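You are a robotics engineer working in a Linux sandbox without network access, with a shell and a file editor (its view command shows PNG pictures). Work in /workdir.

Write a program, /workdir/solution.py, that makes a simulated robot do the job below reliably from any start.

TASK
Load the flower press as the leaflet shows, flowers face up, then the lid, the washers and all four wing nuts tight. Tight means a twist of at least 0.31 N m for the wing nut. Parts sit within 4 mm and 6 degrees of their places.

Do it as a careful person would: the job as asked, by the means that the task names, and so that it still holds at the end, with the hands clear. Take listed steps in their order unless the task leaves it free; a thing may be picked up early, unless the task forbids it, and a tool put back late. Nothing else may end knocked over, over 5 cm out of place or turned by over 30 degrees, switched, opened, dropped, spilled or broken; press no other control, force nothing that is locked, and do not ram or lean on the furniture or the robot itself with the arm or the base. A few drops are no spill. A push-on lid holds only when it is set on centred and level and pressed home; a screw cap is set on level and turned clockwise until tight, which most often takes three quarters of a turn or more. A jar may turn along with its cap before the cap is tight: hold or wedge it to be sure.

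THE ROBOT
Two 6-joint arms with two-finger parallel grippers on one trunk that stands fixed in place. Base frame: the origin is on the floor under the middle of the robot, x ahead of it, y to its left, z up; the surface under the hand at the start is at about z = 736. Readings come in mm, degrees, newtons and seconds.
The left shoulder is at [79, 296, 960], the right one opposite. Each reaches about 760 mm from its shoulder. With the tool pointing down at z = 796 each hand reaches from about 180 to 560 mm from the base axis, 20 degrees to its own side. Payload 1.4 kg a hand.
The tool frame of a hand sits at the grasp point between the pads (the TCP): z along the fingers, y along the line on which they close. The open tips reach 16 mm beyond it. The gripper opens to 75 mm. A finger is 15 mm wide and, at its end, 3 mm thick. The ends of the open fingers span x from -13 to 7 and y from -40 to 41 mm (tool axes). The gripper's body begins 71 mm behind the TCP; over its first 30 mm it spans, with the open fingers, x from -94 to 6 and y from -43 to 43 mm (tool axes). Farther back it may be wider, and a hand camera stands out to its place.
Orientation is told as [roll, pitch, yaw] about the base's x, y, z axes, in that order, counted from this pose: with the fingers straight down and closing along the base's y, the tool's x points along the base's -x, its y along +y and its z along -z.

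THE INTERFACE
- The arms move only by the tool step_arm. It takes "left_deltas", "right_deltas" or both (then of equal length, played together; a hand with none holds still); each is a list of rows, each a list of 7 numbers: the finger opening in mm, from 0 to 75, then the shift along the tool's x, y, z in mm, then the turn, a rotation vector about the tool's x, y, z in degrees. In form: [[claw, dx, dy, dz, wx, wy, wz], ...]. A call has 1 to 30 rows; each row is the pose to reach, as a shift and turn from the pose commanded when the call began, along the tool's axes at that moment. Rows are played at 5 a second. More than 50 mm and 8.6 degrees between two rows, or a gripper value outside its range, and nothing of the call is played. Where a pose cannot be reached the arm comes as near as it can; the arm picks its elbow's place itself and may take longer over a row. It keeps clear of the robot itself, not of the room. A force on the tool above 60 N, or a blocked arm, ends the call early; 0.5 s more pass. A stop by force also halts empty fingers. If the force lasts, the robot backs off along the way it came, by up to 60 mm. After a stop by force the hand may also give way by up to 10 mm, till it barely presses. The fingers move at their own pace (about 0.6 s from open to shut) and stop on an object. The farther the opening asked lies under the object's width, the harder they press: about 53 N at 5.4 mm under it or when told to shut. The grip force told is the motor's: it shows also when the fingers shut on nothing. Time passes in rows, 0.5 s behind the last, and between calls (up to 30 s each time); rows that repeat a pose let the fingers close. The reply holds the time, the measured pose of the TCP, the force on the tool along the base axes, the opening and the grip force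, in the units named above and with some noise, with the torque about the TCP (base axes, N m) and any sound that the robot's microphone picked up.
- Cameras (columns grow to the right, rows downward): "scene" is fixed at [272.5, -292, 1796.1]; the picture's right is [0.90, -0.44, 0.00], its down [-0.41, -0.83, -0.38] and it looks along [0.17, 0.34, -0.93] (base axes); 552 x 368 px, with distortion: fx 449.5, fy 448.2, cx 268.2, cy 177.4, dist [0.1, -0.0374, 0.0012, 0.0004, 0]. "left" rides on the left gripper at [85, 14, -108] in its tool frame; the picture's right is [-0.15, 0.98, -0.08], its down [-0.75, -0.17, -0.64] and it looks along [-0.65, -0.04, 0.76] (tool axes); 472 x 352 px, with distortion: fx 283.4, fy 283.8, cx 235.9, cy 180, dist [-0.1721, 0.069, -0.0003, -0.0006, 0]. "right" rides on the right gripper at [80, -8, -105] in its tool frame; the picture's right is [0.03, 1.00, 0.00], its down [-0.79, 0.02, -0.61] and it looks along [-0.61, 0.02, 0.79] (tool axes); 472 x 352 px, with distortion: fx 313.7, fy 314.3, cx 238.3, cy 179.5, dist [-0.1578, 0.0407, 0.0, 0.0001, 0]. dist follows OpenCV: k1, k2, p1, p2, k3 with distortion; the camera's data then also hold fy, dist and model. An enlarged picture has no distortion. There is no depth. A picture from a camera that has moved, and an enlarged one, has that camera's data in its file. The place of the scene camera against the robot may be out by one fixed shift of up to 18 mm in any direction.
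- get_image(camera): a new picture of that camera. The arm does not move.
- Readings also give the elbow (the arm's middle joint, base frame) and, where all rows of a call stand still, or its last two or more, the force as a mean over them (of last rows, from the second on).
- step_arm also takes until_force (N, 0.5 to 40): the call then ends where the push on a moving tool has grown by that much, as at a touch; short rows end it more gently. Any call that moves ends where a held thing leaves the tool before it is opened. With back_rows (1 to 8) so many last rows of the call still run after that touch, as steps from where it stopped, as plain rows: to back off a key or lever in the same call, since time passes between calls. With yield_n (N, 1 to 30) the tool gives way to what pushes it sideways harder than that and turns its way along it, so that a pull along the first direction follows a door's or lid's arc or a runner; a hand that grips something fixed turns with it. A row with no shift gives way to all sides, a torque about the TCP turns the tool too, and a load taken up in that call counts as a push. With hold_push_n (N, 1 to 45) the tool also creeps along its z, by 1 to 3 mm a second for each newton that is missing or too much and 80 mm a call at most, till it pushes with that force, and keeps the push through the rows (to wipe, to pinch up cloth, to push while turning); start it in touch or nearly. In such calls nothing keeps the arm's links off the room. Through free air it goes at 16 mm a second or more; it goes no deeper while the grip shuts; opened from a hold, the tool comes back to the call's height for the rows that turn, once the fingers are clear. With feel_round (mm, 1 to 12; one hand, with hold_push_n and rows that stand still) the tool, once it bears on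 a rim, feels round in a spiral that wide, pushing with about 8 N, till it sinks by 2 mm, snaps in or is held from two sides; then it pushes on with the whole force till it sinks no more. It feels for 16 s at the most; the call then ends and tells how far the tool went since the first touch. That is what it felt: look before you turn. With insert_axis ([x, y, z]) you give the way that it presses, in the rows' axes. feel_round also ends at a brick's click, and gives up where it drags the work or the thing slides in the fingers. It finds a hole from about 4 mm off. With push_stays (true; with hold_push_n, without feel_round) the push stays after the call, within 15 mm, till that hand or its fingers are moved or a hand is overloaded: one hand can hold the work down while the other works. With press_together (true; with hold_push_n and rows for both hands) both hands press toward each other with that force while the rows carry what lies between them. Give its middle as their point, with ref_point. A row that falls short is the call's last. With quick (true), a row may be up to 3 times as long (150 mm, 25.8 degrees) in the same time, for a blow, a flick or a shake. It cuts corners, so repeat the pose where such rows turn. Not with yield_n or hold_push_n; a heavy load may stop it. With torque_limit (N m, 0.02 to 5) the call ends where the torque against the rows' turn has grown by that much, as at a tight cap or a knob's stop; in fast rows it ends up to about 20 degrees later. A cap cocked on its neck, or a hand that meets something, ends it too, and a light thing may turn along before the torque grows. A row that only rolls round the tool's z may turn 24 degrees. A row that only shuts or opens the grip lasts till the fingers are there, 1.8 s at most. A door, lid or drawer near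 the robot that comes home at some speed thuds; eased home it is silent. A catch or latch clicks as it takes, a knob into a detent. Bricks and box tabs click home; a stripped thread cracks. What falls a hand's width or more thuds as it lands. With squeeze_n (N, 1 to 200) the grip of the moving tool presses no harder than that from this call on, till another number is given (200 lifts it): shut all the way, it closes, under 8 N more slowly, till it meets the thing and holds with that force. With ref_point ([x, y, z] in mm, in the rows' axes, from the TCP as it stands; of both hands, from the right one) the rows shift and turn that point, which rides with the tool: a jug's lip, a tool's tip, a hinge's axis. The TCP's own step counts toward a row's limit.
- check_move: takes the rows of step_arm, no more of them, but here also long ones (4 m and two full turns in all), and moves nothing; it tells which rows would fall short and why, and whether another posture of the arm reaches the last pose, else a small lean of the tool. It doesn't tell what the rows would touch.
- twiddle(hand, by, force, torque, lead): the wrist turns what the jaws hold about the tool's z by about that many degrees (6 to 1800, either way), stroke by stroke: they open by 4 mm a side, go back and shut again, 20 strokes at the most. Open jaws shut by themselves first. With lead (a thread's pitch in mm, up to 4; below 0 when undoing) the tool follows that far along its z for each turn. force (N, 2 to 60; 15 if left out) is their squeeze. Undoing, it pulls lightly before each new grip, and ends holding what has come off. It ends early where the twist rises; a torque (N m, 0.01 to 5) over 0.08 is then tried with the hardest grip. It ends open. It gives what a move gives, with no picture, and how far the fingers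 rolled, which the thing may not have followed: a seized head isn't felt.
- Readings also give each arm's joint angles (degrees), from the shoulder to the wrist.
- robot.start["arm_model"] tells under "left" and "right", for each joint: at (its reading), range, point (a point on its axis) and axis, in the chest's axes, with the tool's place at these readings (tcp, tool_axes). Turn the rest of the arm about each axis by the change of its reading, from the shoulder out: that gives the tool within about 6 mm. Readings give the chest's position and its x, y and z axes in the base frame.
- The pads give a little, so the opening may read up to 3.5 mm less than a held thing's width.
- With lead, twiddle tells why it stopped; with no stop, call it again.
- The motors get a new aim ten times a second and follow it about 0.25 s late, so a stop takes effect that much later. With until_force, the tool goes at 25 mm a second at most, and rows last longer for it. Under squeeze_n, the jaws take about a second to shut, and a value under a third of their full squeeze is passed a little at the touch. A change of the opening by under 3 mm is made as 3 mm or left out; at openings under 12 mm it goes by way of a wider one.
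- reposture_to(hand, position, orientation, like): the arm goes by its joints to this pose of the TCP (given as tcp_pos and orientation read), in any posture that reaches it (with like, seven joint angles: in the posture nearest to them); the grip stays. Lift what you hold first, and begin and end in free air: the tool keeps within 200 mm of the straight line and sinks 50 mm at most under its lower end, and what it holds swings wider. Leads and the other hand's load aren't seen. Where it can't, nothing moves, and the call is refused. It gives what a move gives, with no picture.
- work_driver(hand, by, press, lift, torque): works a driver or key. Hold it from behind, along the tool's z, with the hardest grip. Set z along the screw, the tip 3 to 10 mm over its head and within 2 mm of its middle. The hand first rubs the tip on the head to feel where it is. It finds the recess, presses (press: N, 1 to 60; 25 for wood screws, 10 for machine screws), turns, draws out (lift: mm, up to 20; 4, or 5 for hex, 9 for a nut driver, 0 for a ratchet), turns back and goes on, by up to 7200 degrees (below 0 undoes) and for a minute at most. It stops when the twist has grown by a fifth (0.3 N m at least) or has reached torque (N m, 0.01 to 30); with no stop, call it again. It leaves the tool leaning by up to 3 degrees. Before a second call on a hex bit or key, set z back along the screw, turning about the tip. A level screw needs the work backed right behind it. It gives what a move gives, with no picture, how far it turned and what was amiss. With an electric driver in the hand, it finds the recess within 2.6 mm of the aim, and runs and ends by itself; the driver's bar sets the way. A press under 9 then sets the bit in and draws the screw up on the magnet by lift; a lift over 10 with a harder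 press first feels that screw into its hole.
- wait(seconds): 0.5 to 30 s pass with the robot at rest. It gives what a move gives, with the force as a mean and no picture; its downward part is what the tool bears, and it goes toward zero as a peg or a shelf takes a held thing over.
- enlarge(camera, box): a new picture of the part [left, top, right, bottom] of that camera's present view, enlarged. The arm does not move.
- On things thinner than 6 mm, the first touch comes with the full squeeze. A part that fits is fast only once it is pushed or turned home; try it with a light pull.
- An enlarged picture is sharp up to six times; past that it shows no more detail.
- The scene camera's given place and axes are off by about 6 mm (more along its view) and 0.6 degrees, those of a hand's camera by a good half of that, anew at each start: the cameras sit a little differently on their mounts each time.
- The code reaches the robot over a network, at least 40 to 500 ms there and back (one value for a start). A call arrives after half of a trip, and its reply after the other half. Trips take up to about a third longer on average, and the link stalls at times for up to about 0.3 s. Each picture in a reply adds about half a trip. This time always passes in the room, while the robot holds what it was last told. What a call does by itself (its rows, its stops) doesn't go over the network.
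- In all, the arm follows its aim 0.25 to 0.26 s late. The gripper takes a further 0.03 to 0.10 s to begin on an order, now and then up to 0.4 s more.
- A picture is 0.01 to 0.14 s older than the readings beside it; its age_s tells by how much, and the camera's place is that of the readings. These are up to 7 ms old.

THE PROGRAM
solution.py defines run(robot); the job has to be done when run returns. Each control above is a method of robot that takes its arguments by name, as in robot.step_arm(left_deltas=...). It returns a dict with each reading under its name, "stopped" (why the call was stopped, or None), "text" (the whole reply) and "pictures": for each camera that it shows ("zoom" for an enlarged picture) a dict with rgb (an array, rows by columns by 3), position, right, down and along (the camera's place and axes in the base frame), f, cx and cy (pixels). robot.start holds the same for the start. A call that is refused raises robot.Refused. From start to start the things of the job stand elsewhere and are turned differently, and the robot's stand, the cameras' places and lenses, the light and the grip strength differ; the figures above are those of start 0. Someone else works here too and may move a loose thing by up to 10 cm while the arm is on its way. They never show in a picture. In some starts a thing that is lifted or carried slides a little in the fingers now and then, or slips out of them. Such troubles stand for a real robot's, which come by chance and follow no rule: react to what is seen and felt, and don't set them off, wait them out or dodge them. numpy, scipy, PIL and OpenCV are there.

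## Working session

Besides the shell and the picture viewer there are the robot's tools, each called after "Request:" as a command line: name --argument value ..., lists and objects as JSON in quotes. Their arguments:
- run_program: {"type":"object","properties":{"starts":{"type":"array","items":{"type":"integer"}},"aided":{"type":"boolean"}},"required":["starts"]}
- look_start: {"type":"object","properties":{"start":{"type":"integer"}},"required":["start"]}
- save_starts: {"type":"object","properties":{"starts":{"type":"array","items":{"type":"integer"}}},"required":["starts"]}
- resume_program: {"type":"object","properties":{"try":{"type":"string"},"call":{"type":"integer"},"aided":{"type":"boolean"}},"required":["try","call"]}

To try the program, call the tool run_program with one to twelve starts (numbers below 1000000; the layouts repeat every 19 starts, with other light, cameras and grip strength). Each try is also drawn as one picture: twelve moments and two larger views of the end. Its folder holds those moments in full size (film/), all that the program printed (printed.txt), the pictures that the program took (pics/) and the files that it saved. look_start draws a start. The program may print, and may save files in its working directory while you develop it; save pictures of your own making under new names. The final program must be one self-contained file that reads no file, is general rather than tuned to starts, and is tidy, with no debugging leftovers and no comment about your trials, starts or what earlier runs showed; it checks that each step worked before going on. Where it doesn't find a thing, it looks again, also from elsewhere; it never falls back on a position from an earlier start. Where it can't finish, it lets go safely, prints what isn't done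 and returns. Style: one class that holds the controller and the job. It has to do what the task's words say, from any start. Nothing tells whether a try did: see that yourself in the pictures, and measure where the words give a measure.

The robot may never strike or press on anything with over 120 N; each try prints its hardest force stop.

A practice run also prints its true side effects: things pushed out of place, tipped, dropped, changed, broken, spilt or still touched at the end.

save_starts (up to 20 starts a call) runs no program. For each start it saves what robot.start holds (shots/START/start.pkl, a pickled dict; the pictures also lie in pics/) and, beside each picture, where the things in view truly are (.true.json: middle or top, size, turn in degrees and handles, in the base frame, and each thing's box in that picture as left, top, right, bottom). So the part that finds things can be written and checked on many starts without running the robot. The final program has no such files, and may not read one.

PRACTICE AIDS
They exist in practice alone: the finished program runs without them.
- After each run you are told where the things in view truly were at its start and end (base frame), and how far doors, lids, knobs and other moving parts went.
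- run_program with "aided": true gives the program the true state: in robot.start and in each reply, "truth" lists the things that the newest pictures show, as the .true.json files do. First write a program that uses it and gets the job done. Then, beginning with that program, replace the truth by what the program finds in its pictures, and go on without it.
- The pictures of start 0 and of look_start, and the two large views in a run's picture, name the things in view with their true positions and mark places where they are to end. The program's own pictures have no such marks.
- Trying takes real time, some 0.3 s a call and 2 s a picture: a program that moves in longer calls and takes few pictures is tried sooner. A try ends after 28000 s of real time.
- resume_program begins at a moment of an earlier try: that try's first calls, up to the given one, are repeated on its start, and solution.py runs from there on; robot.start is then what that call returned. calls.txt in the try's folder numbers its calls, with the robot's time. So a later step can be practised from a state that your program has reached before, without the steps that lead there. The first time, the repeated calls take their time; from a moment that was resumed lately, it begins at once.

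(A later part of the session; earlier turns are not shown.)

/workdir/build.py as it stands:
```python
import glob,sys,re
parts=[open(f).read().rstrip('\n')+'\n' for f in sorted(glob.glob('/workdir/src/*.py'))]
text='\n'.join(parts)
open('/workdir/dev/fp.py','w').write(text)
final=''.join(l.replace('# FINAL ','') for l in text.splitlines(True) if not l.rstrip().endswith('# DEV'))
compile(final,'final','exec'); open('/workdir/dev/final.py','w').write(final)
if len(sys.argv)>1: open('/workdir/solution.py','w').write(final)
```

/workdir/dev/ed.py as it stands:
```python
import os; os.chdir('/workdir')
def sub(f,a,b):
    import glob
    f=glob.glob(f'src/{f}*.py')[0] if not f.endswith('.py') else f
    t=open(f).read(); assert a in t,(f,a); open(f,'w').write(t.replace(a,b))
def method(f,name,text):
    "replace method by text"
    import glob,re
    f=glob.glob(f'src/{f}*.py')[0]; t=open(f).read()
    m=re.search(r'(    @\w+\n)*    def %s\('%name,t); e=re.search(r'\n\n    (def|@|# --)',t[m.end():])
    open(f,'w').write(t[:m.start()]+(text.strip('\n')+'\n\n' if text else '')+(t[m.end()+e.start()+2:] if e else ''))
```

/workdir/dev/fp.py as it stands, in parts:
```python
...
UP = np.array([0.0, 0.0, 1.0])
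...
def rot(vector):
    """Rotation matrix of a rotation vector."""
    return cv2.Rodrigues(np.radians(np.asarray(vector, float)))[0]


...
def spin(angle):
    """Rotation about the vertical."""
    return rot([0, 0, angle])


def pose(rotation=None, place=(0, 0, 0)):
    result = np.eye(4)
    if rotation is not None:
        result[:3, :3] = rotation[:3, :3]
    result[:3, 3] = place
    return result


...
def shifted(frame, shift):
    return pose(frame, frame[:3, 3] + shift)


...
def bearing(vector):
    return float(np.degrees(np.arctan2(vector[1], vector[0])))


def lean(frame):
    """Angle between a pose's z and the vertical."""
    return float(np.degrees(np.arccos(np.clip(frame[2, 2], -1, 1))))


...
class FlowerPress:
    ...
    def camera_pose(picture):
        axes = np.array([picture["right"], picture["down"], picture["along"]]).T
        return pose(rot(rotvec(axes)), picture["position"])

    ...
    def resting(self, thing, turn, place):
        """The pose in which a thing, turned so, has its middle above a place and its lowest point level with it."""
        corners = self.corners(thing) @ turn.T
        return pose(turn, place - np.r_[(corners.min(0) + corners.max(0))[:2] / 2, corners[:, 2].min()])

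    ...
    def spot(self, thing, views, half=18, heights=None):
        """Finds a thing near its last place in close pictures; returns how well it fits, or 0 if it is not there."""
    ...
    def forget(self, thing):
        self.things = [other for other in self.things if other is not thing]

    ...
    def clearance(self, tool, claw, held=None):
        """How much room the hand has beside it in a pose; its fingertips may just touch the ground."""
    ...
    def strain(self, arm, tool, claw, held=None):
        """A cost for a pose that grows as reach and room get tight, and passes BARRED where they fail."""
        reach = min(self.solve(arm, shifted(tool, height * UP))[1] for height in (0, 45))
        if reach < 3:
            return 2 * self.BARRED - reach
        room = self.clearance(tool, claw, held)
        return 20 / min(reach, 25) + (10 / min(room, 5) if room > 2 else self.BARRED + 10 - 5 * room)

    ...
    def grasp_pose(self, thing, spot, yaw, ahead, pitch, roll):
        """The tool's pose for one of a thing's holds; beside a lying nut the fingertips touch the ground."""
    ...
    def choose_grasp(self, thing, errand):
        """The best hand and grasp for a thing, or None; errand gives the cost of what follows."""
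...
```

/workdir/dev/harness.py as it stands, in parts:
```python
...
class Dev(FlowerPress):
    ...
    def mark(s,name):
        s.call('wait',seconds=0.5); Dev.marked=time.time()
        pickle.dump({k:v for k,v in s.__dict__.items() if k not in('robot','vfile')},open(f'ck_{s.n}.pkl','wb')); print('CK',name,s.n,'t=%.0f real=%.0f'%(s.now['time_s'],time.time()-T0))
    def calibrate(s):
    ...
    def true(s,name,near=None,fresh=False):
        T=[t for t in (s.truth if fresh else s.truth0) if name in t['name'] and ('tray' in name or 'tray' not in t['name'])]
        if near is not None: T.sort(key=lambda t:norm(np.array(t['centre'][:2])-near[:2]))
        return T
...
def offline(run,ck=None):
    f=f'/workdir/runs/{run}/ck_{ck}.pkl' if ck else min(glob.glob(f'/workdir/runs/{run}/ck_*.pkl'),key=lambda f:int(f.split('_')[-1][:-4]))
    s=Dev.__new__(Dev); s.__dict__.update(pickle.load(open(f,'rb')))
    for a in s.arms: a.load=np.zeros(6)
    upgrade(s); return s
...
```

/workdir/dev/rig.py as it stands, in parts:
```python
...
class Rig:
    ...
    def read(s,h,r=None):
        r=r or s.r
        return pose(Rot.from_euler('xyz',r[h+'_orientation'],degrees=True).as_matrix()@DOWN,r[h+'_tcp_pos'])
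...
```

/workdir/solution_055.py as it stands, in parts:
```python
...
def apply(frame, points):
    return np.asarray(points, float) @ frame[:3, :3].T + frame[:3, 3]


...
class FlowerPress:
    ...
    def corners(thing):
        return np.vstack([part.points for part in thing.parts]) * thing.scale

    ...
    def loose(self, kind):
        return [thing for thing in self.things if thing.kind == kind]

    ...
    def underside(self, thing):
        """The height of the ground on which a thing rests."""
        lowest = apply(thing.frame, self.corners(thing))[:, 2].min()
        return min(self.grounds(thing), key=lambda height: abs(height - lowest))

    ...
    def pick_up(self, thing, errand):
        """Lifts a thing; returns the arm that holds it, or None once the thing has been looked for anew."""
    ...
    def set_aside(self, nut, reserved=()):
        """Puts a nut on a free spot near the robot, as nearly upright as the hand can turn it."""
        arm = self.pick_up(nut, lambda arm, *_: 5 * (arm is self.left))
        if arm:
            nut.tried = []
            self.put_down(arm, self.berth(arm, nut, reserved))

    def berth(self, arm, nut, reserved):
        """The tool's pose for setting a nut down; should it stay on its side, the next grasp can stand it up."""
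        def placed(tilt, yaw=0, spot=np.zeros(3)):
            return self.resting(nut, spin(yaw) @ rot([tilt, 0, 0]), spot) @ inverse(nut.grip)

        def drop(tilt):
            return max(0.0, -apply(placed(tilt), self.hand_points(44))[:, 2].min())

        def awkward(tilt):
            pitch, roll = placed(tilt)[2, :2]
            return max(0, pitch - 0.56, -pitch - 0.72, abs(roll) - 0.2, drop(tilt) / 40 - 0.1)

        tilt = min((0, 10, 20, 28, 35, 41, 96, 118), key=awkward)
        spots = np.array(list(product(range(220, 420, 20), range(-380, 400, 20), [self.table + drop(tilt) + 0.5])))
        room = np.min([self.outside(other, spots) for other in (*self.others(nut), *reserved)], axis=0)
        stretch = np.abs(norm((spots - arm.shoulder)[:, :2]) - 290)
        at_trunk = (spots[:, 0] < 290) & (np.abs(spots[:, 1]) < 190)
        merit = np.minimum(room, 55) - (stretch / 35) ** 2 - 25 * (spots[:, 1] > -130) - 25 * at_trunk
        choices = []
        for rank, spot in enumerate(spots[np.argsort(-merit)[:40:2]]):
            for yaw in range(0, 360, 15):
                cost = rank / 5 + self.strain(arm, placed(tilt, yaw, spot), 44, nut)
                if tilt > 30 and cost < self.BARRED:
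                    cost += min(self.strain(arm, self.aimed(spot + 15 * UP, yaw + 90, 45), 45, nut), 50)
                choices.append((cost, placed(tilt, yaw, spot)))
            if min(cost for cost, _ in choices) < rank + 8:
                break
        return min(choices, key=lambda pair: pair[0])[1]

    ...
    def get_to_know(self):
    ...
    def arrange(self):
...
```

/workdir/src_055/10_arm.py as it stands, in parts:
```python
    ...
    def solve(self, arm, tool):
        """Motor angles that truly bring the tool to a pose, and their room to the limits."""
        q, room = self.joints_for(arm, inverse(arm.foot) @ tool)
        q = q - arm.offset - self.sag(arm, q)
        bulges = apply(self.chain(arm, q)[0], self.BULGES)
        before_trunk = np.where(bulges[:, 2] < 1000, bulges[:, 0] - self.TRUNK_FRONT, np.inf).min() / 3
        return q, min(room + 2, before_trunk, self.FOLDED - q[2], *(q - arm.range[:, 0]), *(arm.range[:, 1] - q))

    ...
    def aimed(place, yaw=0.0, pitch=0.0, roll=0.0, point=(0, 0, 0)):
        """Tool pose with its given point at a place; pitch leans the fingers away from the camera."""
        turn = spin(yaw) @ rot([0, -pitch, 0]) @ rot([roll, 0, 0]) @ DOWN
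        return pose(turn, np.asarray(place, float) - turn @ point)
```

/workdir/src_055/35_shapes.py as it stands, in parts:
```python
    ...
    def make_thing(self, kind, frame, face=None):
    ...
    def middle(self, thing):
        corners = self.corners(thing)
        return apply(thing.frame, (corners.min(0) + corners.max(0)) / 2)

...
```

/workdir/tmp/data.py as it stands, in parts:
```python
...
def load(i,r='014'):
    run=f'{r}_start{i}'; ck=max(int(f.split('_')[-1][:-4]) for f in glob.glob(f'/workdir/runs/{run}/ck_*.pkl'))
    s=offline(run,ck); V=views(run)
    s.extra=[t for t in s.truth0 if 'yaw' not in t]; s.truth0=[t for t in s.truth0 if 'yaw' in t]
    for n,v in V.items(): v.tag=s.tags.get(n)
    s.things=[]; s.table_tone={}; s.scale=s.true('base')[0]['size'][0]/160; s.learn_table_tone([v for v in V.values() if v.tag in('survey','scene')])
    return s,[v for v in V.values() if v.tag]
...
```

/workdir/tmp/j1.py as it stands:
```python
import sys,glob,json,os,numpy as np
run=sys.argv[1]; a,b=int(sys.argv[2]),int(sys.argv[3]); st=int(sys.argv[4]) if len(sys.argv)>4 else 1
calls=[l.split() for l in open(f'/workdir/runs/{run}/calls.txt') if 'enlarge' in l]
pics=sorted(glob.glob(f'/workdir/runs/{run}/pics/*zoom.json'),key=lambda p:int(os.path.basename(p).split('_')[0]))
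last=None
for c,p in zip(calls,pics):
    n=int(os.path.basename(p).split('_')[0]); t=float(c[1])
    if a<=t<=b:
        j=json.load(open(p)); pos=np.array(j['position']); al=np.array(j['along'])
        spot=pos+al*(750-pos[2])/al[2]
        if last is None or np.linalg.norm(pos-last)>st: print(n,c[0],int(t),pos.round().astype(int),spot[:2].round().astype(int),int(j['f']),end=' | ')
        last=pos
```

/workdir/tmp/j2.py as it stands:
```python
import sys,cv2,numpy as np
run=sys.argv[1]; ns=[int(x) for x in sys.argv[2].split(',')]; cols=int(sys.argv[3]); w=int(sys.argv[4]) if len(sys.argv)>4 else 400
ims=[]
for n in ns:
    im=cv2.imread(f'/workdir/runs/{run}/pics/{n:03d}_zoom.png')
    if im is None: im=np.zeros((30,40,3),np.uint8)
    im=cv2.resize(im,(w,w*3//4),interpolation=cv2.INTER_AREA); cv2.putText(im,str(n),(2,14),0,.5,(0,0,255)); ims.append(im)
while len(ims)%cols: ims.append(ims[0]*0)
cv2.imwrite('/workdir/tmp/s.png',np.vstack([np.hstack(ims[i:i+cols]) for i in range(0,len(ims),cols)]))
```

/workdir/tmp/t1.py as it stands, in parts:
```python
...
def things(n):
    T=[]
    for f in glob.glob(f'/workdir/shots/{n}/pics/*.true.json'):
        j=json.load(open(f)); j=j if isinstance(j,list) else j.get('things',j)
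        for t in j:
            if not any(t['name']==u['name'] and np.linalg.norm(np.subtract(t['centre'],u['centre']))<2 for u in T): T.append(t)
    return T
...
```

View /workdir/tmp/s.png

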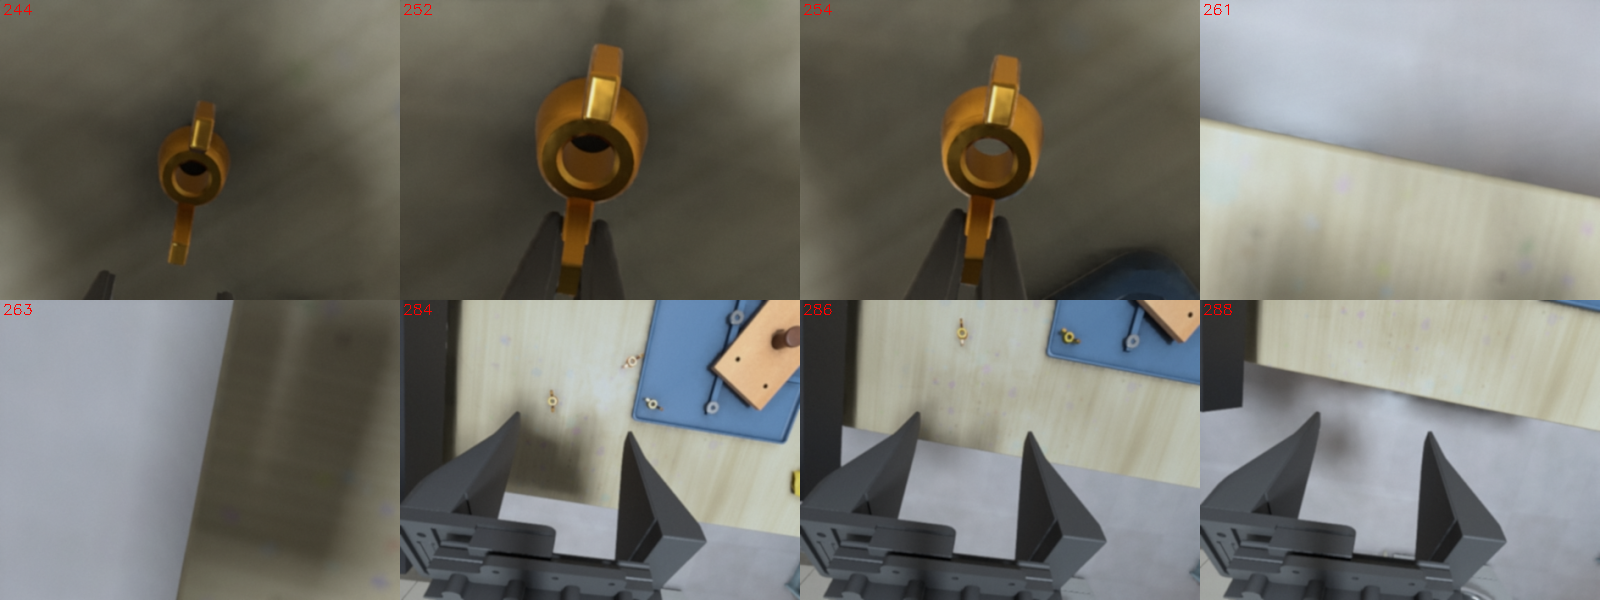

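```bash
cd /workdir; cat > tmp/q3.py <<'E'
import pickle,json,cv2,numpy as np
ims=[]
for i in range(19):
    st=pickle.load(open(f'/workdir/shots/{i}/start.pkl','rb')); p=st['pictures']['scene']
    T=json.load(open(f'/workdir/shots/{i}/pics/000_scene.true.json'))['things']
    z=[t for t in T if 'base' in t['name']][0]['foot_top_z'][0]
    X,Y=np.meshgrid(np.arange(750,100,-4.),np.arange(700,-650,-4.),indexing='ij')
    P=np.dstack([X,Y,0*X+z])-p['position']; R=np.array([p['right'],p['down'],p['along']])
    c=P@R.T; u=c[...,:2]/c[...,2:]; r2=(u**2).sum(-1,keepdims=True); d=p['dist']; u=u*(1+d[0]*r2+d[1]*r2**2)
    im=cv2.remap(np.ascontiguousarray(p['rgb'][...,::-1]),np.float32(u[...,0]*p['f']+p['cx']),np.float32(u[...,1]*p['fy']+p['cy']),cv2.INTER_LINEAR)
    px=lambda x,y:(int((700-y)/4),int((750-x)/4))
    cv2.rectangle(im,px(220,-380),px(400,380),(0,0,255)); cv2.putText(im,str(i),(2,14),0,.5,(0,0,255)); ims.append(im)
ims.append(ims[0]*0)
cv2.imwrite('/workdir/tmp/s.png',np.vstack([np.hstack(ims[i:i+4]) for i in range(0,20,4)]))
E
python3 tmp/q3.py; grep -n "def overhead" -A28 src/*.py | cut -d- -f3-; grep -n "def tone" -A12 src/*.py | cut -d- -f3-; grep -n "def lift" -A8 src/*.py | cut -d- -f3-; sed -n 1,40p src/70_arrange.py
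```

```text
src/50_fit.py:104:    def overhead(self, views, middle, half, pitch, screen=None):
        """One picture of the level plane through a place, from the views without the hand and a screening thing."""
        corner = np.asarray(middle, float) - np.r_[np.broadcast_to(half, 2), 0]
        shape = (2 * np.broadcast_to(half, 2) / pitch).astype(int)
        tone, weight = np.zeros((*shape, 3), np.float32), np.zeros(shape, np.float32)
        for view in views:
            free = np.ones(view.rgb.shape[:2], np.uint8)
            for thing in filter(None, (self.hand_at(view.tool, view.opening), screen)):
                for part in thing.parts:
                    pixels = self.project(view, apply(thing.frame, part.points * thing.scale))
                    cv2.fillConvexPoly(free, cv2.convexHull(pixels.astype(np.int32)), 0)
            free = cv2.erode(free, disc(view.f / 100), borderValue=1) * np.pad(free[1:-1, 1:-1], 1)
            inside = np.minimum(cv2.distanceTransform(free, cv2.DIST_L2, 3), 60) / 60
            smooth = blur(self.tone(view), max(0.3, 0.4 * pitch * view.f / norm(view.frame[:3, 3] - middle)))
            share = self.rectify(view, pose(None, corner), shape, pitch, inside) ** 3
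            tone += self.rectify(view, pose(None, corner), shape, pitch, smooth) * share[..., None]
            weight += share
        eye = views[0].frame[:3, 3] if len(views) == 1 else middle + 5000 * UP
        return Record(rgb=tone, tone=tone / (weight[..., None] + 1e-20), known=weight > 1e-5, name=None, tool=None,
                      frame=pose(np.array([[0, 1, 0], [1, 0, 0], [0, 0, -1]]), eye),
                      f=(eye[2] - corner[2]) / pitch, centre=(eye - corner)[1::-1] / pitch)

    def press_bulk(self):
        """The room that the press takes up, once it is known."""
        if not self.press:
            return None
        height = self.press.parts[1].points[:, 2].max()
        return Record(parts=[block(163, 99, 0, height)], frame=self.press.frame, scale=self.scale)

src/30_camera.py:63:    def tone(self, view):
        """Redness and blueness against the bare table, and the logarithm of the brightness."""
        if not hasattr(view, "tone"):
            red, green, blue = np.log(view.rgb.astype(np.float32) + 10).transpose(2, 0, 1)
            view.tone = np.dstack([red - green, blue - green, (red + green + blue) / 3])
        return view.tone - self.table_tone.get(view.name, 0)

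    def peer(self, arm, place, distance, yaw=None, slant=0):
        """Puts a hand's camera so far from a place, as steeply above it as the arm allows."""
        spot = apply(arm.mount, distance * unit(np.array([0, -0.25, 1])))
        hinge = unit(np.cross(place - arm.shoulder, UP))
        choices = []
        for tilt, turn in product((*range(slant, 75, 6), -slant), range(-180, 180, 15)):
src/30_camera.py:46:    def lift(self, view, pixels, height):
        """The points at a height that these pixels show."""
        rays = self.rays(view, pixels)
        return view.frame[:3, 3] + rays * (height - view.frame[2, 3]) / rays[..., 2:]

    @staticmethod
    def rectify(view, plane, shape, pitch, image=None):
        """The picture as it lies on a plane: rows along the plane's x, columns along its y."""
        seen = inverse(view.frame) @ plane
    # ------------------------------------------------------------------ bringing the work within reach

    def footprint(self, thing, frame):
        half = np.abs(self.corners(thing)).max(0)
        steps = np.linspace(-1, 1, 13)
        return apply(frame, np.array([*product(steps, (-1, 1), [0]), *product((-1, 1), steps, [0])]) * half)

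    def route(self, thing, goal):
        """Poses by which a thing slides to a goal, as clear of the other large things as may be."""
        fixed = [other for other in self.others(thing) if other.kind in ("tray", "base", "lid", "card")
                 and self.outside(thing, self.middle(other)) > 0]
        whole, routes = gap(goal, thing.frame), []
        for share, aside, turn in product((0.3, 0.6, 0.9), range(-90, 91, 15), (0, 0.3, 0.7)):
            via = nudged(thing.frame, whole * np.repeat([share, turn], 3) + [0, aside, 0, 0, 0, 0])
            poses = [nudged(start, gap(end, start) * k / 8)
                     for start, end in ((thing.frame, via), (via, goal)) for k in range(1, 9)]
            prints = np.array([self.footprint(thing, frame) for frame in poses])
            room = np.min([np.full(16, 25)] + [self.outside(other, prints).min(1) for other in fixed], axis=0)
            routes.append((np.exp(-room / 6).sum() + abs(aside) / 100, poses))
        return min(routes, key=lambda pair: pair[0])[1]

    def clear_way(self, thing, goal):
        """Takes away the nuts that a thing would meet as it slides to a goal."""
        def in_way(nut):
            room = [self.outside(ghost, self.middle(nut)) for ghost in (thing, *swept[1:])]
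            cramped = room[-1] < 45 + lean(nut.frame) / 2 and None not in nut.tried
            return room[0] > 0 and (min(room[1:]) < 32 or cramped)

        swept = [self.ghost(thing, frame) for frame in self.route(thing, goal)]
        for _ in range(10):
            known = self.loose("nut")
            for nut in sorted(filter(in_way, known), key=lambda nut: len(nut.tried))[:1]:
                self.set_aside(nut, swept)
                if len(self.loose("nut")) < len(known):
                    self.take_stock(["nut"], [np.clip(nut.frame[0, 3], 300, 520)])

    def slide(self, thing, goal):
        """Slides a thing toward a goal for as far as one grasp allows; the lid's knob is held up a little."""
        def reached(arm, grip):
            return [*(self.solve(arm, frame @ inverse(grip))[1] > 3 for frame in route), False].index(False)
```

View /workdir/tmp/s.png

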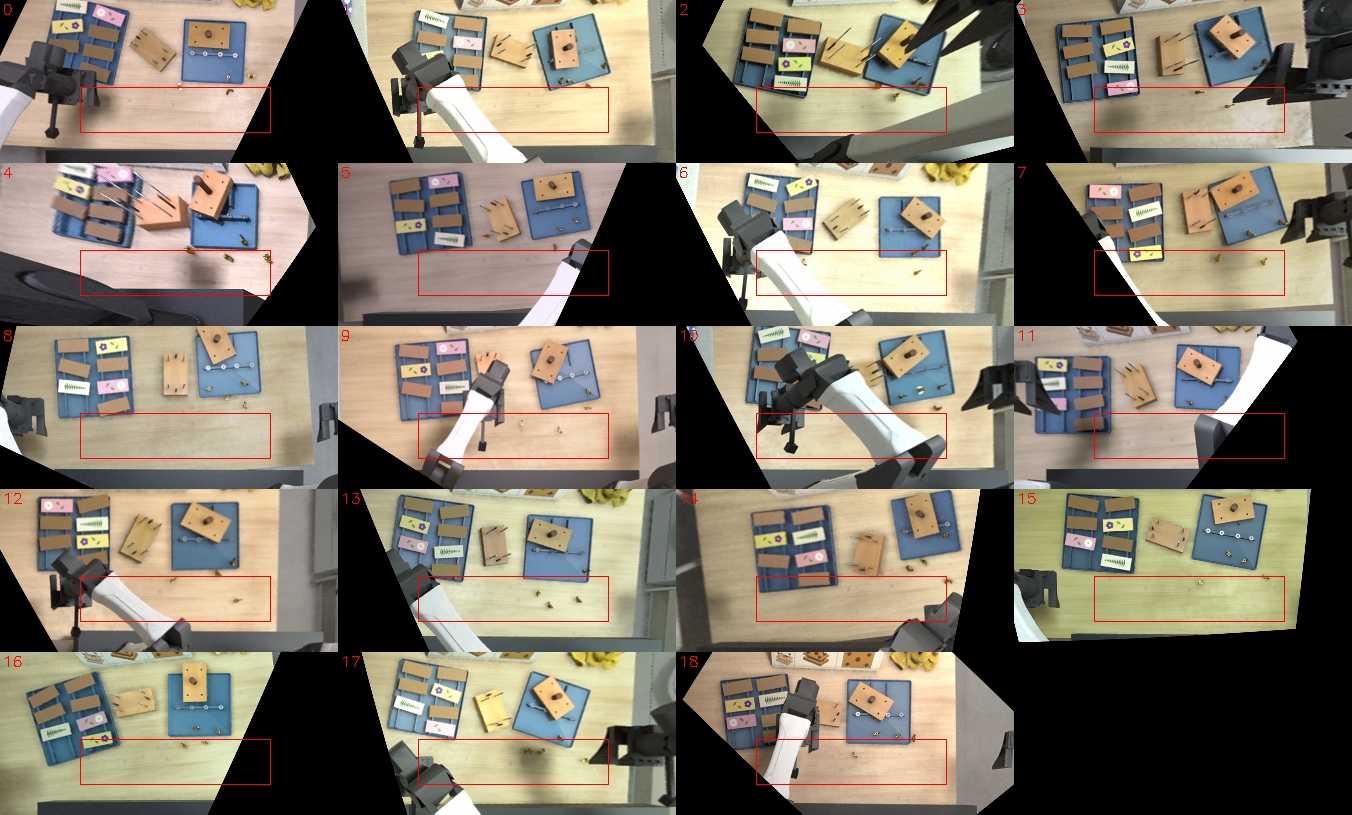

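```bash
cd /workdir && python3 tmp/j1.py 055_start131 1850 2900 60 | tr '|' '\n' | awk '{print}' | paste -sd'|' | cut -c1-5000; grep -n "park(" src/*.py
```

```text
1276 1211 1861 [ 320 -353 1043] [ 363 -451] 1030 | 1278 1213 1864 [ 214 -365 1017] [ 448 -360] 1149 | 1281 1216 1870 [ 319 -288  909] [ 356 -432] 875 | 1298 1233 1898 [ 318 -355 1044] [ 361 -453] 1041 | 1300 1235 1901 [ 214 -366 1017] [ 448 -361] 1148 | 1303 1238 1907 [ 318 -290  909] [ 356 -434] 882 | 1332 1266 1948 [ 319 -357 1042] [ 357 -452] 1030 | 1334 1268 1951 [ 215 -367 1016] [ 450 -362] 1136 | 1337 1271 1957 [ 324 -229  822] [  454 -1137] 882 | 1352 1286 1986 [ 373 -392 1053] [ 344 -299] 1039 | 1354 1288 1990 [ 218 -370 1020] [ 454 -365] 1136 | 1357 1291 1996 [ 279 -394  917] [ 430 -378] 920 | 1372 1306 2018 [339  54 962] [486 -60] 293 | 1396 1329 2048 [ 386 -378  912] [ 399 -234] 867 | 1411 1344 2075 [ 322 -356 1045] [ 365 -454] 1040 | 1413 1346 2078 [ 217 -368 1016] [ 449 -363] 1149 | 1416 1349 2084 [ 320 -288  908] [ 358 -430] 882 | 1431 1364 2108 [ 320 -358 1044] [ 363 -457] 1028 | 1433 1366 2111 [ 216 -369 1017] [ 451 -363] 1136 | 1436 1369 2118 [ 319 -290  910] [ 356 -433] 882 | 1452 1385 2144 [ 320 -358 1046] [ 362 -455] 1030 | 1455 1387 2147 [ 217 -368 1017] [ 451 -362] 1136 | 1458 1390 2153 [ 319 -291  909] [ 358 -434] 867 | 1473 1405 2178 [ 318 -355 1046] [ 361 -453] 1041 | 1475 1407 2181 [ 216 -368 1017] [ 451 -362] 1135 | 1478 1410 2188 [ 317 -287  908] [ 355 -429] 884 | 1500 1432 2222 [ 319 -358 1044] [ 362 -456] 1028 | 1502 1434 2225 [ 215 -367 1016] [ 449 -362] 1149 | 1505 1437 2231 [ 320 -290  909] [ 359 -432] 874 | 1533 1464 2271 [ 317 -354 1046] [ 361 -453] 1042 | 1535 1466 2274 [ 216 -368 1018] [ 451 -364] 1137 | 1538 1469 2280 [ 320 -289  908] [ 357 -432] 875 | 1558 1489 2312 [ 320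 -357 1046] [ 363 -455] 1038 | 1560 1491 2315 [ 217 -367 1017] [ 450 -361] 1147 | 1563 1494 2321 [ 318 -288  907] [ 357 -429] 875 | 1590 1521 2361 [ 317 -356 1045] [ 360 -454] 1041 | 1592 1523 2364 [ 217 -368 1016] [ 450 -364] 1135 | 1595 1526 2370 [ 320 -228  820] [  446 -1127] 860 | 1610 1540 2397 [ 319 -357 1049] [ 363 -457] 1030 | 1612 1542 2400 [ 215 -368 1021] [ 453 -364] 1149 | 1615 1545 2406 [ 276 -364  915] [ 419 -415] 958 | 1631 1561 2430 [241   7 963] [ 387 -110] 293 | 1662 1592 2467 [347  81 957] [422 -23] 271 | 1671 1601 2483 [318 -12 957] [440  37] 271 | 1793 1721 2699 [301 109 960] [380   4] 271 | 1803 1731 2716 [273  22 957] [400  64] 271 | 
src/20_motion.py:114:            self.park(self.other(arm))
src/20_motion.py:128:    def park(self, arm):
src/40_calibrate.py:22:            self.park(arm)
src/40_calibrate.py:33:            self.park(arm)
src/85_screw.py:97:                self.park(self.other(arm))
src/90_job.py:80:            self.park(arm)
```

```bash
cd /workdir && ls runs/055_start131/pics | grep 'zoom.png' | awk -F_ '$1>=1411 && $1<=1460 {printf "%s ", $1}'; python3 tmp/j2.py 055_start131 1411,1413,1416,1418,1420,1422,1424,1426,1431,1433,1436,1452,1455,1595,1610,1612 4 380
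```

```text
1411 1413 1416 1418 1420 1423 1425 1431 1433 1436 1438 1440 1443 1445 1452 1455 1458 1460 [ WARN:0@0.047] global loadsave.cpp:275 findDecoder imread_('/workdir/runs/055_start131/pics/1422_zoom.png'): can't open/read file: check file path/integrity
[ WARN:0@0.047] global loadsave.cpp:275 findDecoder imread_('/workdir/runs/055_start131/pics/1424_zoom.png'): can't open/read file: check file path/integrity
[ WARN:0@0.047] global loadsave.cpp:275 findDecoder imread_('/workdir/runs/055_start131/pics/1426_zoom.png'): can't open/read file: check file path/integrity
```

View /workdir/tmp/s.png

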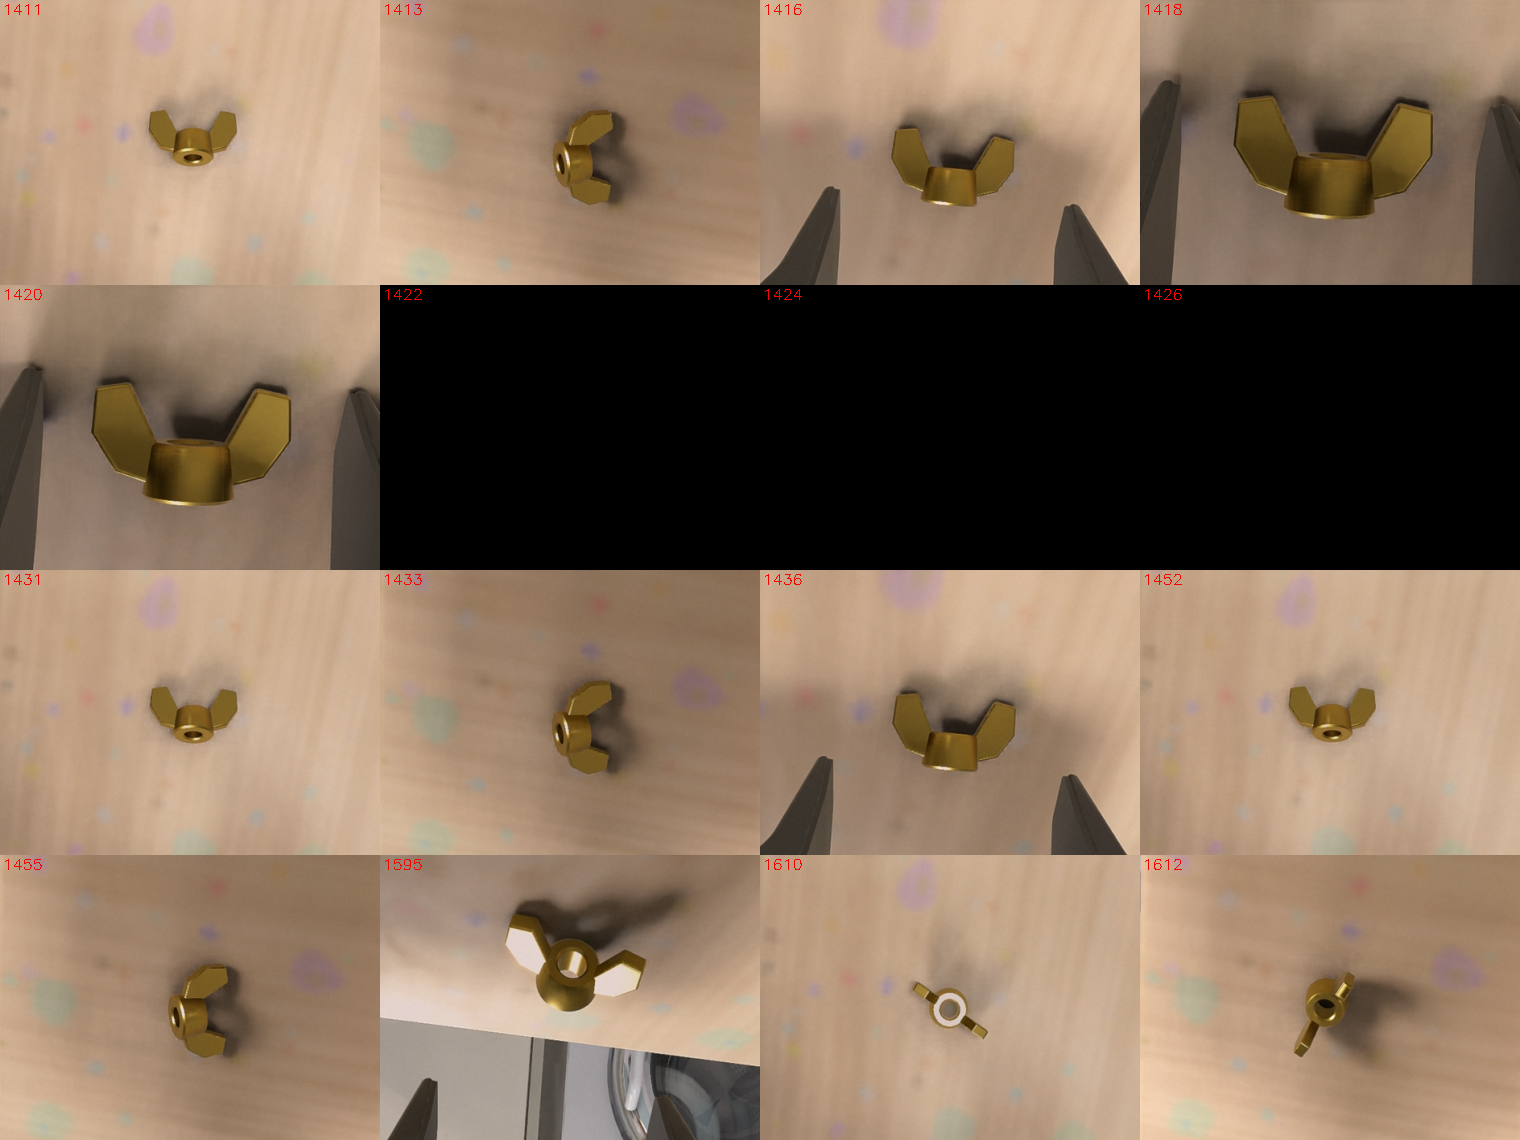

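```bash
cd /workdir && grep -n "NUT_RESTS" src/35_shapes.py; cat > tmp/q4.py <<'E'
import sys; sys.path.insert(0,'/workdir/dev')
from harness import *
import json
s=offline('054_start0',135)
s.things=[t for t in s.things if t.kind not in('washer','lid','nut')]
s.table=748; 
for t in s.things: t.frame[2,3]=748
s.scale=0.94
def view(n):
    j=json.load(open(f'/workdir/runs/055_start131/pics/{n}_zoom.json'))
    return Record(rgb=cv2.imread(f'/workdir/runs/055_start131/pics/{n}_zoom.png')[...,::-1].copy(),frame=s.camera_pose(j),f=j['f'],centre=np.array([j['cx'],j['cy']]),name='right',tool=None,opening=75)
for a,b in((1276,1278),(1298,1300),(1332,1334),(1411,1413),(1431,1433),(1452,1455),(1473,1475),(1558,1560),(1590,1592)):
    n=s.make_thing('nut',pose(None,[335,-385,s.table])); n.rests=s.NUT_RESTS; s.believable=lambda *a:True
    sup=s.spot(n,[view(a),view(b)],25,[s.table]); print(a,'%.2f'%sup,s.middle(n),'%.1f %.0f'%(lean(n.frame),bearing(n.frame[:,0])))
for tilt,yaw in product((118,123),(-10,0,10,20)):
    n=s.make_thing('nut',np.eye(4)); n.frame=s.resting(n,spin(yaw)@rot([tilt,0,0]),np.array([340,-380,s.table])); s.things.append(n)
    print(tilt,yaw,end=' '); s.choose_grasp(n,lambda arm,*_:5*(arm is s.left)); s.forget(n)
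E
python3 tmp/q4.py
```

```text
8:    NUT_RESTS = [(0, 0), (96, 0), (96, -20), (96, 20), (118, 0)]Traceback (most recent call last):
  File "/workdir/tmp/q4.py", line 14, in <module>
    sup=s.spot(n,[view(a),view(b)],25,[s.table]); print(a,'%.2f'%sup,s.middle(n),'%.1f %.0f'%(lean(n.frame),bearing(n.frame[:,0])))
  File "/workdir/dev/fp.py", line 1298, in spot
    for score, frame in self.scan(thing, views[:1], stances, half, 6):
                        ~~~~~~~~~^^^^^^^^^^^^^^^^^^^^^^^^^^^^^^^^^^^^
  File "/workdir/dev/fp.py", line 1016, in scan
    top = self.overhead(views, np.r_[thing.frame[:2, 3], level], np.add(half, 1.5 * extent), pitch,
                        low and self.press_bulk())
  File "/workdir/dev/fp.py", line 987, in overhead
    pixels = self.project(view, apply(thing.frame, part.points * thing.scale))
                                ~~~~~^^^^^^^^^^^^^^^^^^^^^^^^^^^^^^^^^^^^^^^^
  File "/workdir/dev/fp.py", line 49, in apply
    return np.asarray(points, float) @ frame[:3, :3].T + frame[:3, 3]
                                       ~~~~~^^^^^^^^
TypeError: 'NoneType' object is not subscriptable
```

```bash
cd /workdir && sed -i 's/tool=None,opening=75/tool=s.camera_pose(j)@inverse(s.right.mount),opening=75/' tmp/q4.py && python3 tmp/q4.py
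```

```text
1276 0.86 [ 348.45 -375.05  753.01] 117.2 -173
1298 0.85 [ 348.58 -376.14  753.04] 117.0 -172
1332 0.87 [ 350.77 -377.74  754.79] 97.0 -174
1411 0.85 [ 351.09 -373.31  753.15] 116.4 -172
1431 0.85 [ 350.07 -376.01  753.07] 116.9 -172
1452 0.85 [ 350.59 -374.99  753.04] 117.1 -172
1473 0.85 [ 349.03 -372.78  753.02] 117.3 -172
1558 0.85 [ 350.32 -373.29  753.11] 116.7 -172
1590 0.85 [ 348.47 -377.4   754.78] 96.6 -174
118 -10 grasp nut [ 340.46 -380.52  753.22] ('right', [(0, 0, 13), -90, 0, 0, 0], 45, '13.6')
118 0 grasp nut [ 340.   -381.3   753.22] ('right', [(0, 0, 13), -90, 0, 0, 0], 45, '13.6')
118 10 grasp nut [ 339.54 -380.52  753.22] ('right', [(0, 0, 13), -90, 0, 0, 0], 45, '13.6')
118 20 grasp nut [ 338.9  -379.5   753.22] ('right', [(0, 0, 13), -90, 0, 0, 0], 45, '13.6')
123 -10 grasp nut [ 340.43 -380.7   753.79] ('right', [(0, 0, 13), -90, 0, 0, 0], 45, '13.6')
123 0 grasp nut [ 340.   -381.51  753.79] ('right', [(0, 0, 13), -90, 0, 0, 0], 45, '13.6')
123 10 grasp nut [ 339.57 -380.7   753.79] ('right', [(0, 0, 13), -90, 0, 0, 0], 45, '13.6')
123 20 grasp nut [ 338.96 -379.64  753.79] ('right', [(0, 0, 13), -90, 0, 0, 0], 45, '13.6')
```

```bash
cd /workdir && python3 - <<'E'
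s=open('/workdir/tmp/q4.py').read()
s=s[:s.index('for a,b in')]+'''
for tilt,yaw in product((97,117),(-172,180,165,-165)):
    n=s.make_thing('nut',np.eye(4)); n.frame=s.resting(n,spin(yaw)@rot([tilt,0,0]),np.array([340,-380,s.table])); s.things.append(n)
    print(tilt,yaw,end=' '); g=s.choose_grasp(n,lambda arm,*_:5*(arm is s.left))
    for p in(27,36,45):
        t=s.grasp_pose(n,(0,0,13),90,0,p,0); print('    ',p,t[:3,3],'%.1f'%s.strain(s.right,t,45),[round(s.solve(s.right,shifted(t,h*UP))[1],1) for h in(0,45)],'%.1f'%s.clearance(t,45), s.solve(s.right,t)[0])
    print('    berth test %.1f'%s.strain(s.right,s.aimed(np.array([340,-380,s.table+15]),yaw+90,45),45,n))
    s.forget(n)
print(s.right.range)
'''
open('/workdir/tmp/q5.py','w').write(s)
E
python3 tmp/q5.py; grep -n "def solve" -A32 src/10_arm.py | cut -d- -f2-
```

```text
97 -172 grasp nut [ 340.4  -380.13  753.87] ('right', [(0, 0, 13), 90, 0, 45, 0], 45, '5.9')
     27 [ 339.49 -373.71  764.81] 5.4 [np.float64(22.6), np.float64(25.6)] 2.2 [ -8.59  21.78 134.44  16.84 114.72  69.01]
     36 [ 339.34 -372.62  764.36] 5.7 [np.float64(20.9), np.float64(23.6)] 2.1 [ -3.12  22.69 136.13  14.78 124.04  73.96]
     45 [ 339.19 -371.54  763.51] 5.9 [np.float64(20.4), np.float64(22.6)] 2.0 [  2.22  25.34 136.55  14.25 133.39  79.67]
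    berth test 203.4
97 180 grasp nut [ 340.   -379.66  753.87] ('right', [(0, 0, 13), 90, 0, 45, 0], 45, '5.7')
     27 [ 340.   -373.17  764.81] 5.3 [np.float64(25.3), np.float64(28.3)] 2.2 [ -8.26  23.32 131.71  22.22 115.56  78.29]
     36 [ 340.   -372.07  764.36] 5.5 [np.float64(25.2), np.float64(27.8)] 2.1 [ -2.81  25.07 131.82  22.85 124.68  84.2 ]
     45 [ 340.   -370.98  763.51] 5.7 [np.float64(25.4), np.float64(25.3)] 2.0 [  2.36  28.53 130.59  25.46 133.51  91.19]
    berth test 203.2
97 165 grasp nut [ 339.09 -380.55  753.87] ('right', [(0, 0, 13), 90, 0, 36, 0], 45, '7.9')
     27 [ 340.77 -374.28  764.81] 5.4 [np.float64(21.6), np.float64(21.6)] 2.2 [ -8.46  26.41 126.52  32.12 115.56  94.94]
     36 [ 341.06 -373.22  764.36] 6.1 [np.float64(14.5), np.float64(14.5)] 2.1 [ -3.33  29.77 123.84  36.75 123.71 102.04]
     45 [ 341.34 -372.16  763.51] 8.1 [np.float64(6.2), np.float64(6.2)] 2.0 [  1.34  34.72 119.88  43.37 131.09 110.32]
    berth test 204.8
97 -165 grasp nut [ 340.91 -380.55  753.87] ('right', [(0, 0, 13), 90, 0, 45, 0], 45, '6.2')
     27 [ 339.23 -374.28  764.81] 5.5 [np.float64(20.3), np.float64(23.4)] 2.2 [ -9.02  20.58 136.67  12.3  113.48  60.88]
     36 [ 338.94 -373.22  764.36] 5.9 [np.float64(17.3), np.float64(20.1)] 2.1 [ -3.64  20.83 139.71   7.84 122.75  64.91]
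     45 [ 338.66 -372.16  763.51] 6.2 [np.float64(15.4), np.float64(17.7)] 2.0 [  1.75  22.92 141.61   4.3  132.29  69.31]
    berth test 203.7
117 -172 grasp nut [ 340.34 -379.37  753.11] ('right', [(0, 0, 13), 90, 0, 45, 0], 45, '5.9')
     27 [ 339.49 -373.32  764.81] 5.4 [np.float64(22.6), np.float64(25.6)] 2.2 [ -8.51  21.78 134.44  16.88 114.73  69.1 ]
     36 [ 339.34 -372.23  764.36] 5.7 [np.float64(20.9), np.float64(23.6)] 2.1 [ -3.04  22.69 136.11  14.85 124.05  74.06]
     45 [ 339.18 -371.15  763.51] 5.9 [np.float64(20.5), np.float64(22.7)] 2.0 [  2.31  25.36 136.52  14.35 133.4   79.78]
    berth test 203.4
117 180 grasp nut [ 340.   -378.74  753.11] ('right', [(0, 0, 13), 90, 0, 45, 0], 45, '5.7')
     27 [ 340.   -372.63  764.81] 5.3 [np.float64(25.3), np.float64(28.3)] 2.2 [ -8.15  23.32 131.71  22.27 115.56  78.41]
     36 [ 340.   -371.54  764.36] 5.5 [np.float64(25.2), np.float64(27.8)] 2.1 [ -2.7   25.08 131.8   22.95 124.68  84.33]
     45 [ 340.   -370.44  763.51] 5.7 [np.float64(25.2), np.float64(25.2)] 2.0 [  2.47  28.55 130.54  25.58 133.5   91.35]
    berth test 203.2
117 165 grasp nut [ 339.21 -380.03  753.11] ('right', [(0, 0, 13), 90, 0, 45, 0], 45, '8.2')
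     27 [ 340.79 -374.13  764.81] 5.4 [np.float64(21.6), np.float64(21.5)] 2.2 [ -8.43  26.41 126.52  32.13 115.55  94.97]
     36 [ 341.07 -373.07  764.36] 6.1 [np.float64(14.5), np.float64(14.4)] 2.1 [ -3.3   29.77 123.83  36.77 123.71 102.07]
     45 [ 341.35 -372.01  763.51] 8.2 [np.float64(6.2), np.float64(6.2)] 2.0 [  1.36  34.73 119.87  43.4  131.08 110.36]
    berth test 204.8
117 -165 grasp nut [ 340.79 -380.03  753.11] ('right', [(0, 0, 13), 90, 0, 45, 0], 45, '6.2')
     27 [ 339.21 -374.13  764.81] 5.5 [np.float64(20.3), np.float64(23.4)] 2.2 [ -8.99  20.57 136.67  12.31 113.49  60.91]
     36 [ 338.93 -373.07  764.36] 5.9 [np.float64(17.3), np.float64(20.1)] 2.1 [ -3.61  20.83 139.71   7.86 122.76  64.95]
     45 [ 338.65 -372.01  763.51] 6.2 [np.float64(15.4), np.float64(17.7)] 2.0 [  1.78  22.92 141.6    4.34 132.3   69.35]
    berth test 203.7
[[-148.  173.]
 [ -88.  118.]
 [   2.  175.]
 [ -88.   88.]
 [   2.  178.]
 [-118.  118.]]
114:    def solve(self, arm, tool):
        """Motor angles that truly bring the tool to a pose, and their room to the limits."""
        q, room = self.joints_for(arm, inverse(arm.foot) @ tool)
        q = q - arm.offset - self.sag(arm, q)
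        bulges = apply(self.chain(arm, q)[0], self.BULGES)
        before_trunk = np.where(bulges[:, 2] < 1000, bulges[:, 0] - self.TRUNK_FRONT, np.inf).min() / 3
        return q, min(room + 2, before_trunk, self.FOLDED - q[2], *(q - arm.range[:, 0]), *(arm.range[:, 1] - q))

    def opening(self, arm):
        return self.now[arm.name + "_opening"]

    @staticmethod
    def aimed(place, yaw=0.0, pitch=0.0, roll=0.0, point=(0, 0, 0)):
        """Tool pose with its given point at a place; pitch leans the fingers away from the camera."""
        turn = spin(yaw) @ rot([0, -pitch, 0]) @ rot([roll, 0, 0]) @ DOWN
        return pose(turn, np.asarray(place, float) - turn @ point)
```

```bash
cd /workdir && python3 - <<'E'
import sys; sys.path.insert(0,'/workdir/dev')
from ed import *
sub('60','''        arm = self.pick_up(nut, lambda arm, *_: 5 * (arm is self.left))
        if arm:
            nut.tried = []''','''        sunk = self.underside(nut) - apply(nut.frame, self.corners(nut))[:, 2].min()
        nut.frame = shifted(nut.frame, max(sunk + 0.1, 0) * UP)
        arm = self.pick_up(nut, lambda arm, *_: 5 * (arm is self.left))
        if arm:
            nut.tried = []''')
sub('60','self.aimed(spot + 15 * UP, yaw + 90, 45)','self.aimed(spot + 17 * UP, yaw + 90, 45)')
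sub('60','''        merit = np.minimum(room, 55) - (stretch / 35) ** 2 - 25 * (spots[:, 1] > -130) - 25 * at_trunk
''','''        toward_edge = np.maximum(self.parts_tray.frame[1, 3] - 150 - spots[:, 1], 0)
        merit = (np.minimum(room, 55) - (stretch / 35) ** 2 - (toward_edge / 10) ** 2
                 - 25 * (spots[:, 1] > -130) - 25 * at_trunk)
''')
sub('60','''"""Puts a nut on a free spot near the robot, as nearly upright as the hand can turn it."""''','''"""Puts a nut on a free spot well inside the table's edges, as nearly upright as the hand can turn it."""''')
E
python3 build.py; cat > solution.py <<'E'
import sys; sys.path.insert(0,'/workdir/dev')
from harness import *
def run(robot):
    sys.stdout=open('log.txt','w',buffering=1); Dev.budget=1250; Dev.between=1000; d=Dev(robot)
    try:
        d.calibrate(); d.get_to_know(); d.mark('known'); print('TRAY',d.parts_tray.frame[:2,3]); d.arrange(); d.mark('arranged')
        for k in range(12):
            lying=[n for n in d.loose('nut') if lean(n.frame)>45]; print('NUTS',[(d.middle(n)[:2].round(),round(lean(n.frame))) for n in d.loose('nut')])
            if not lying: break
            d.set_aside(min(lying,key=lambda n:n.frame[0,3]+150*len(n.tried)))
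        d.mark('SUCCESS')
    except Exception: traceback.print_exc(file=sys.stdout); d.mark('fail')
E
cp solution.py tmp/dev_056.py
```

```text
(no output)
```

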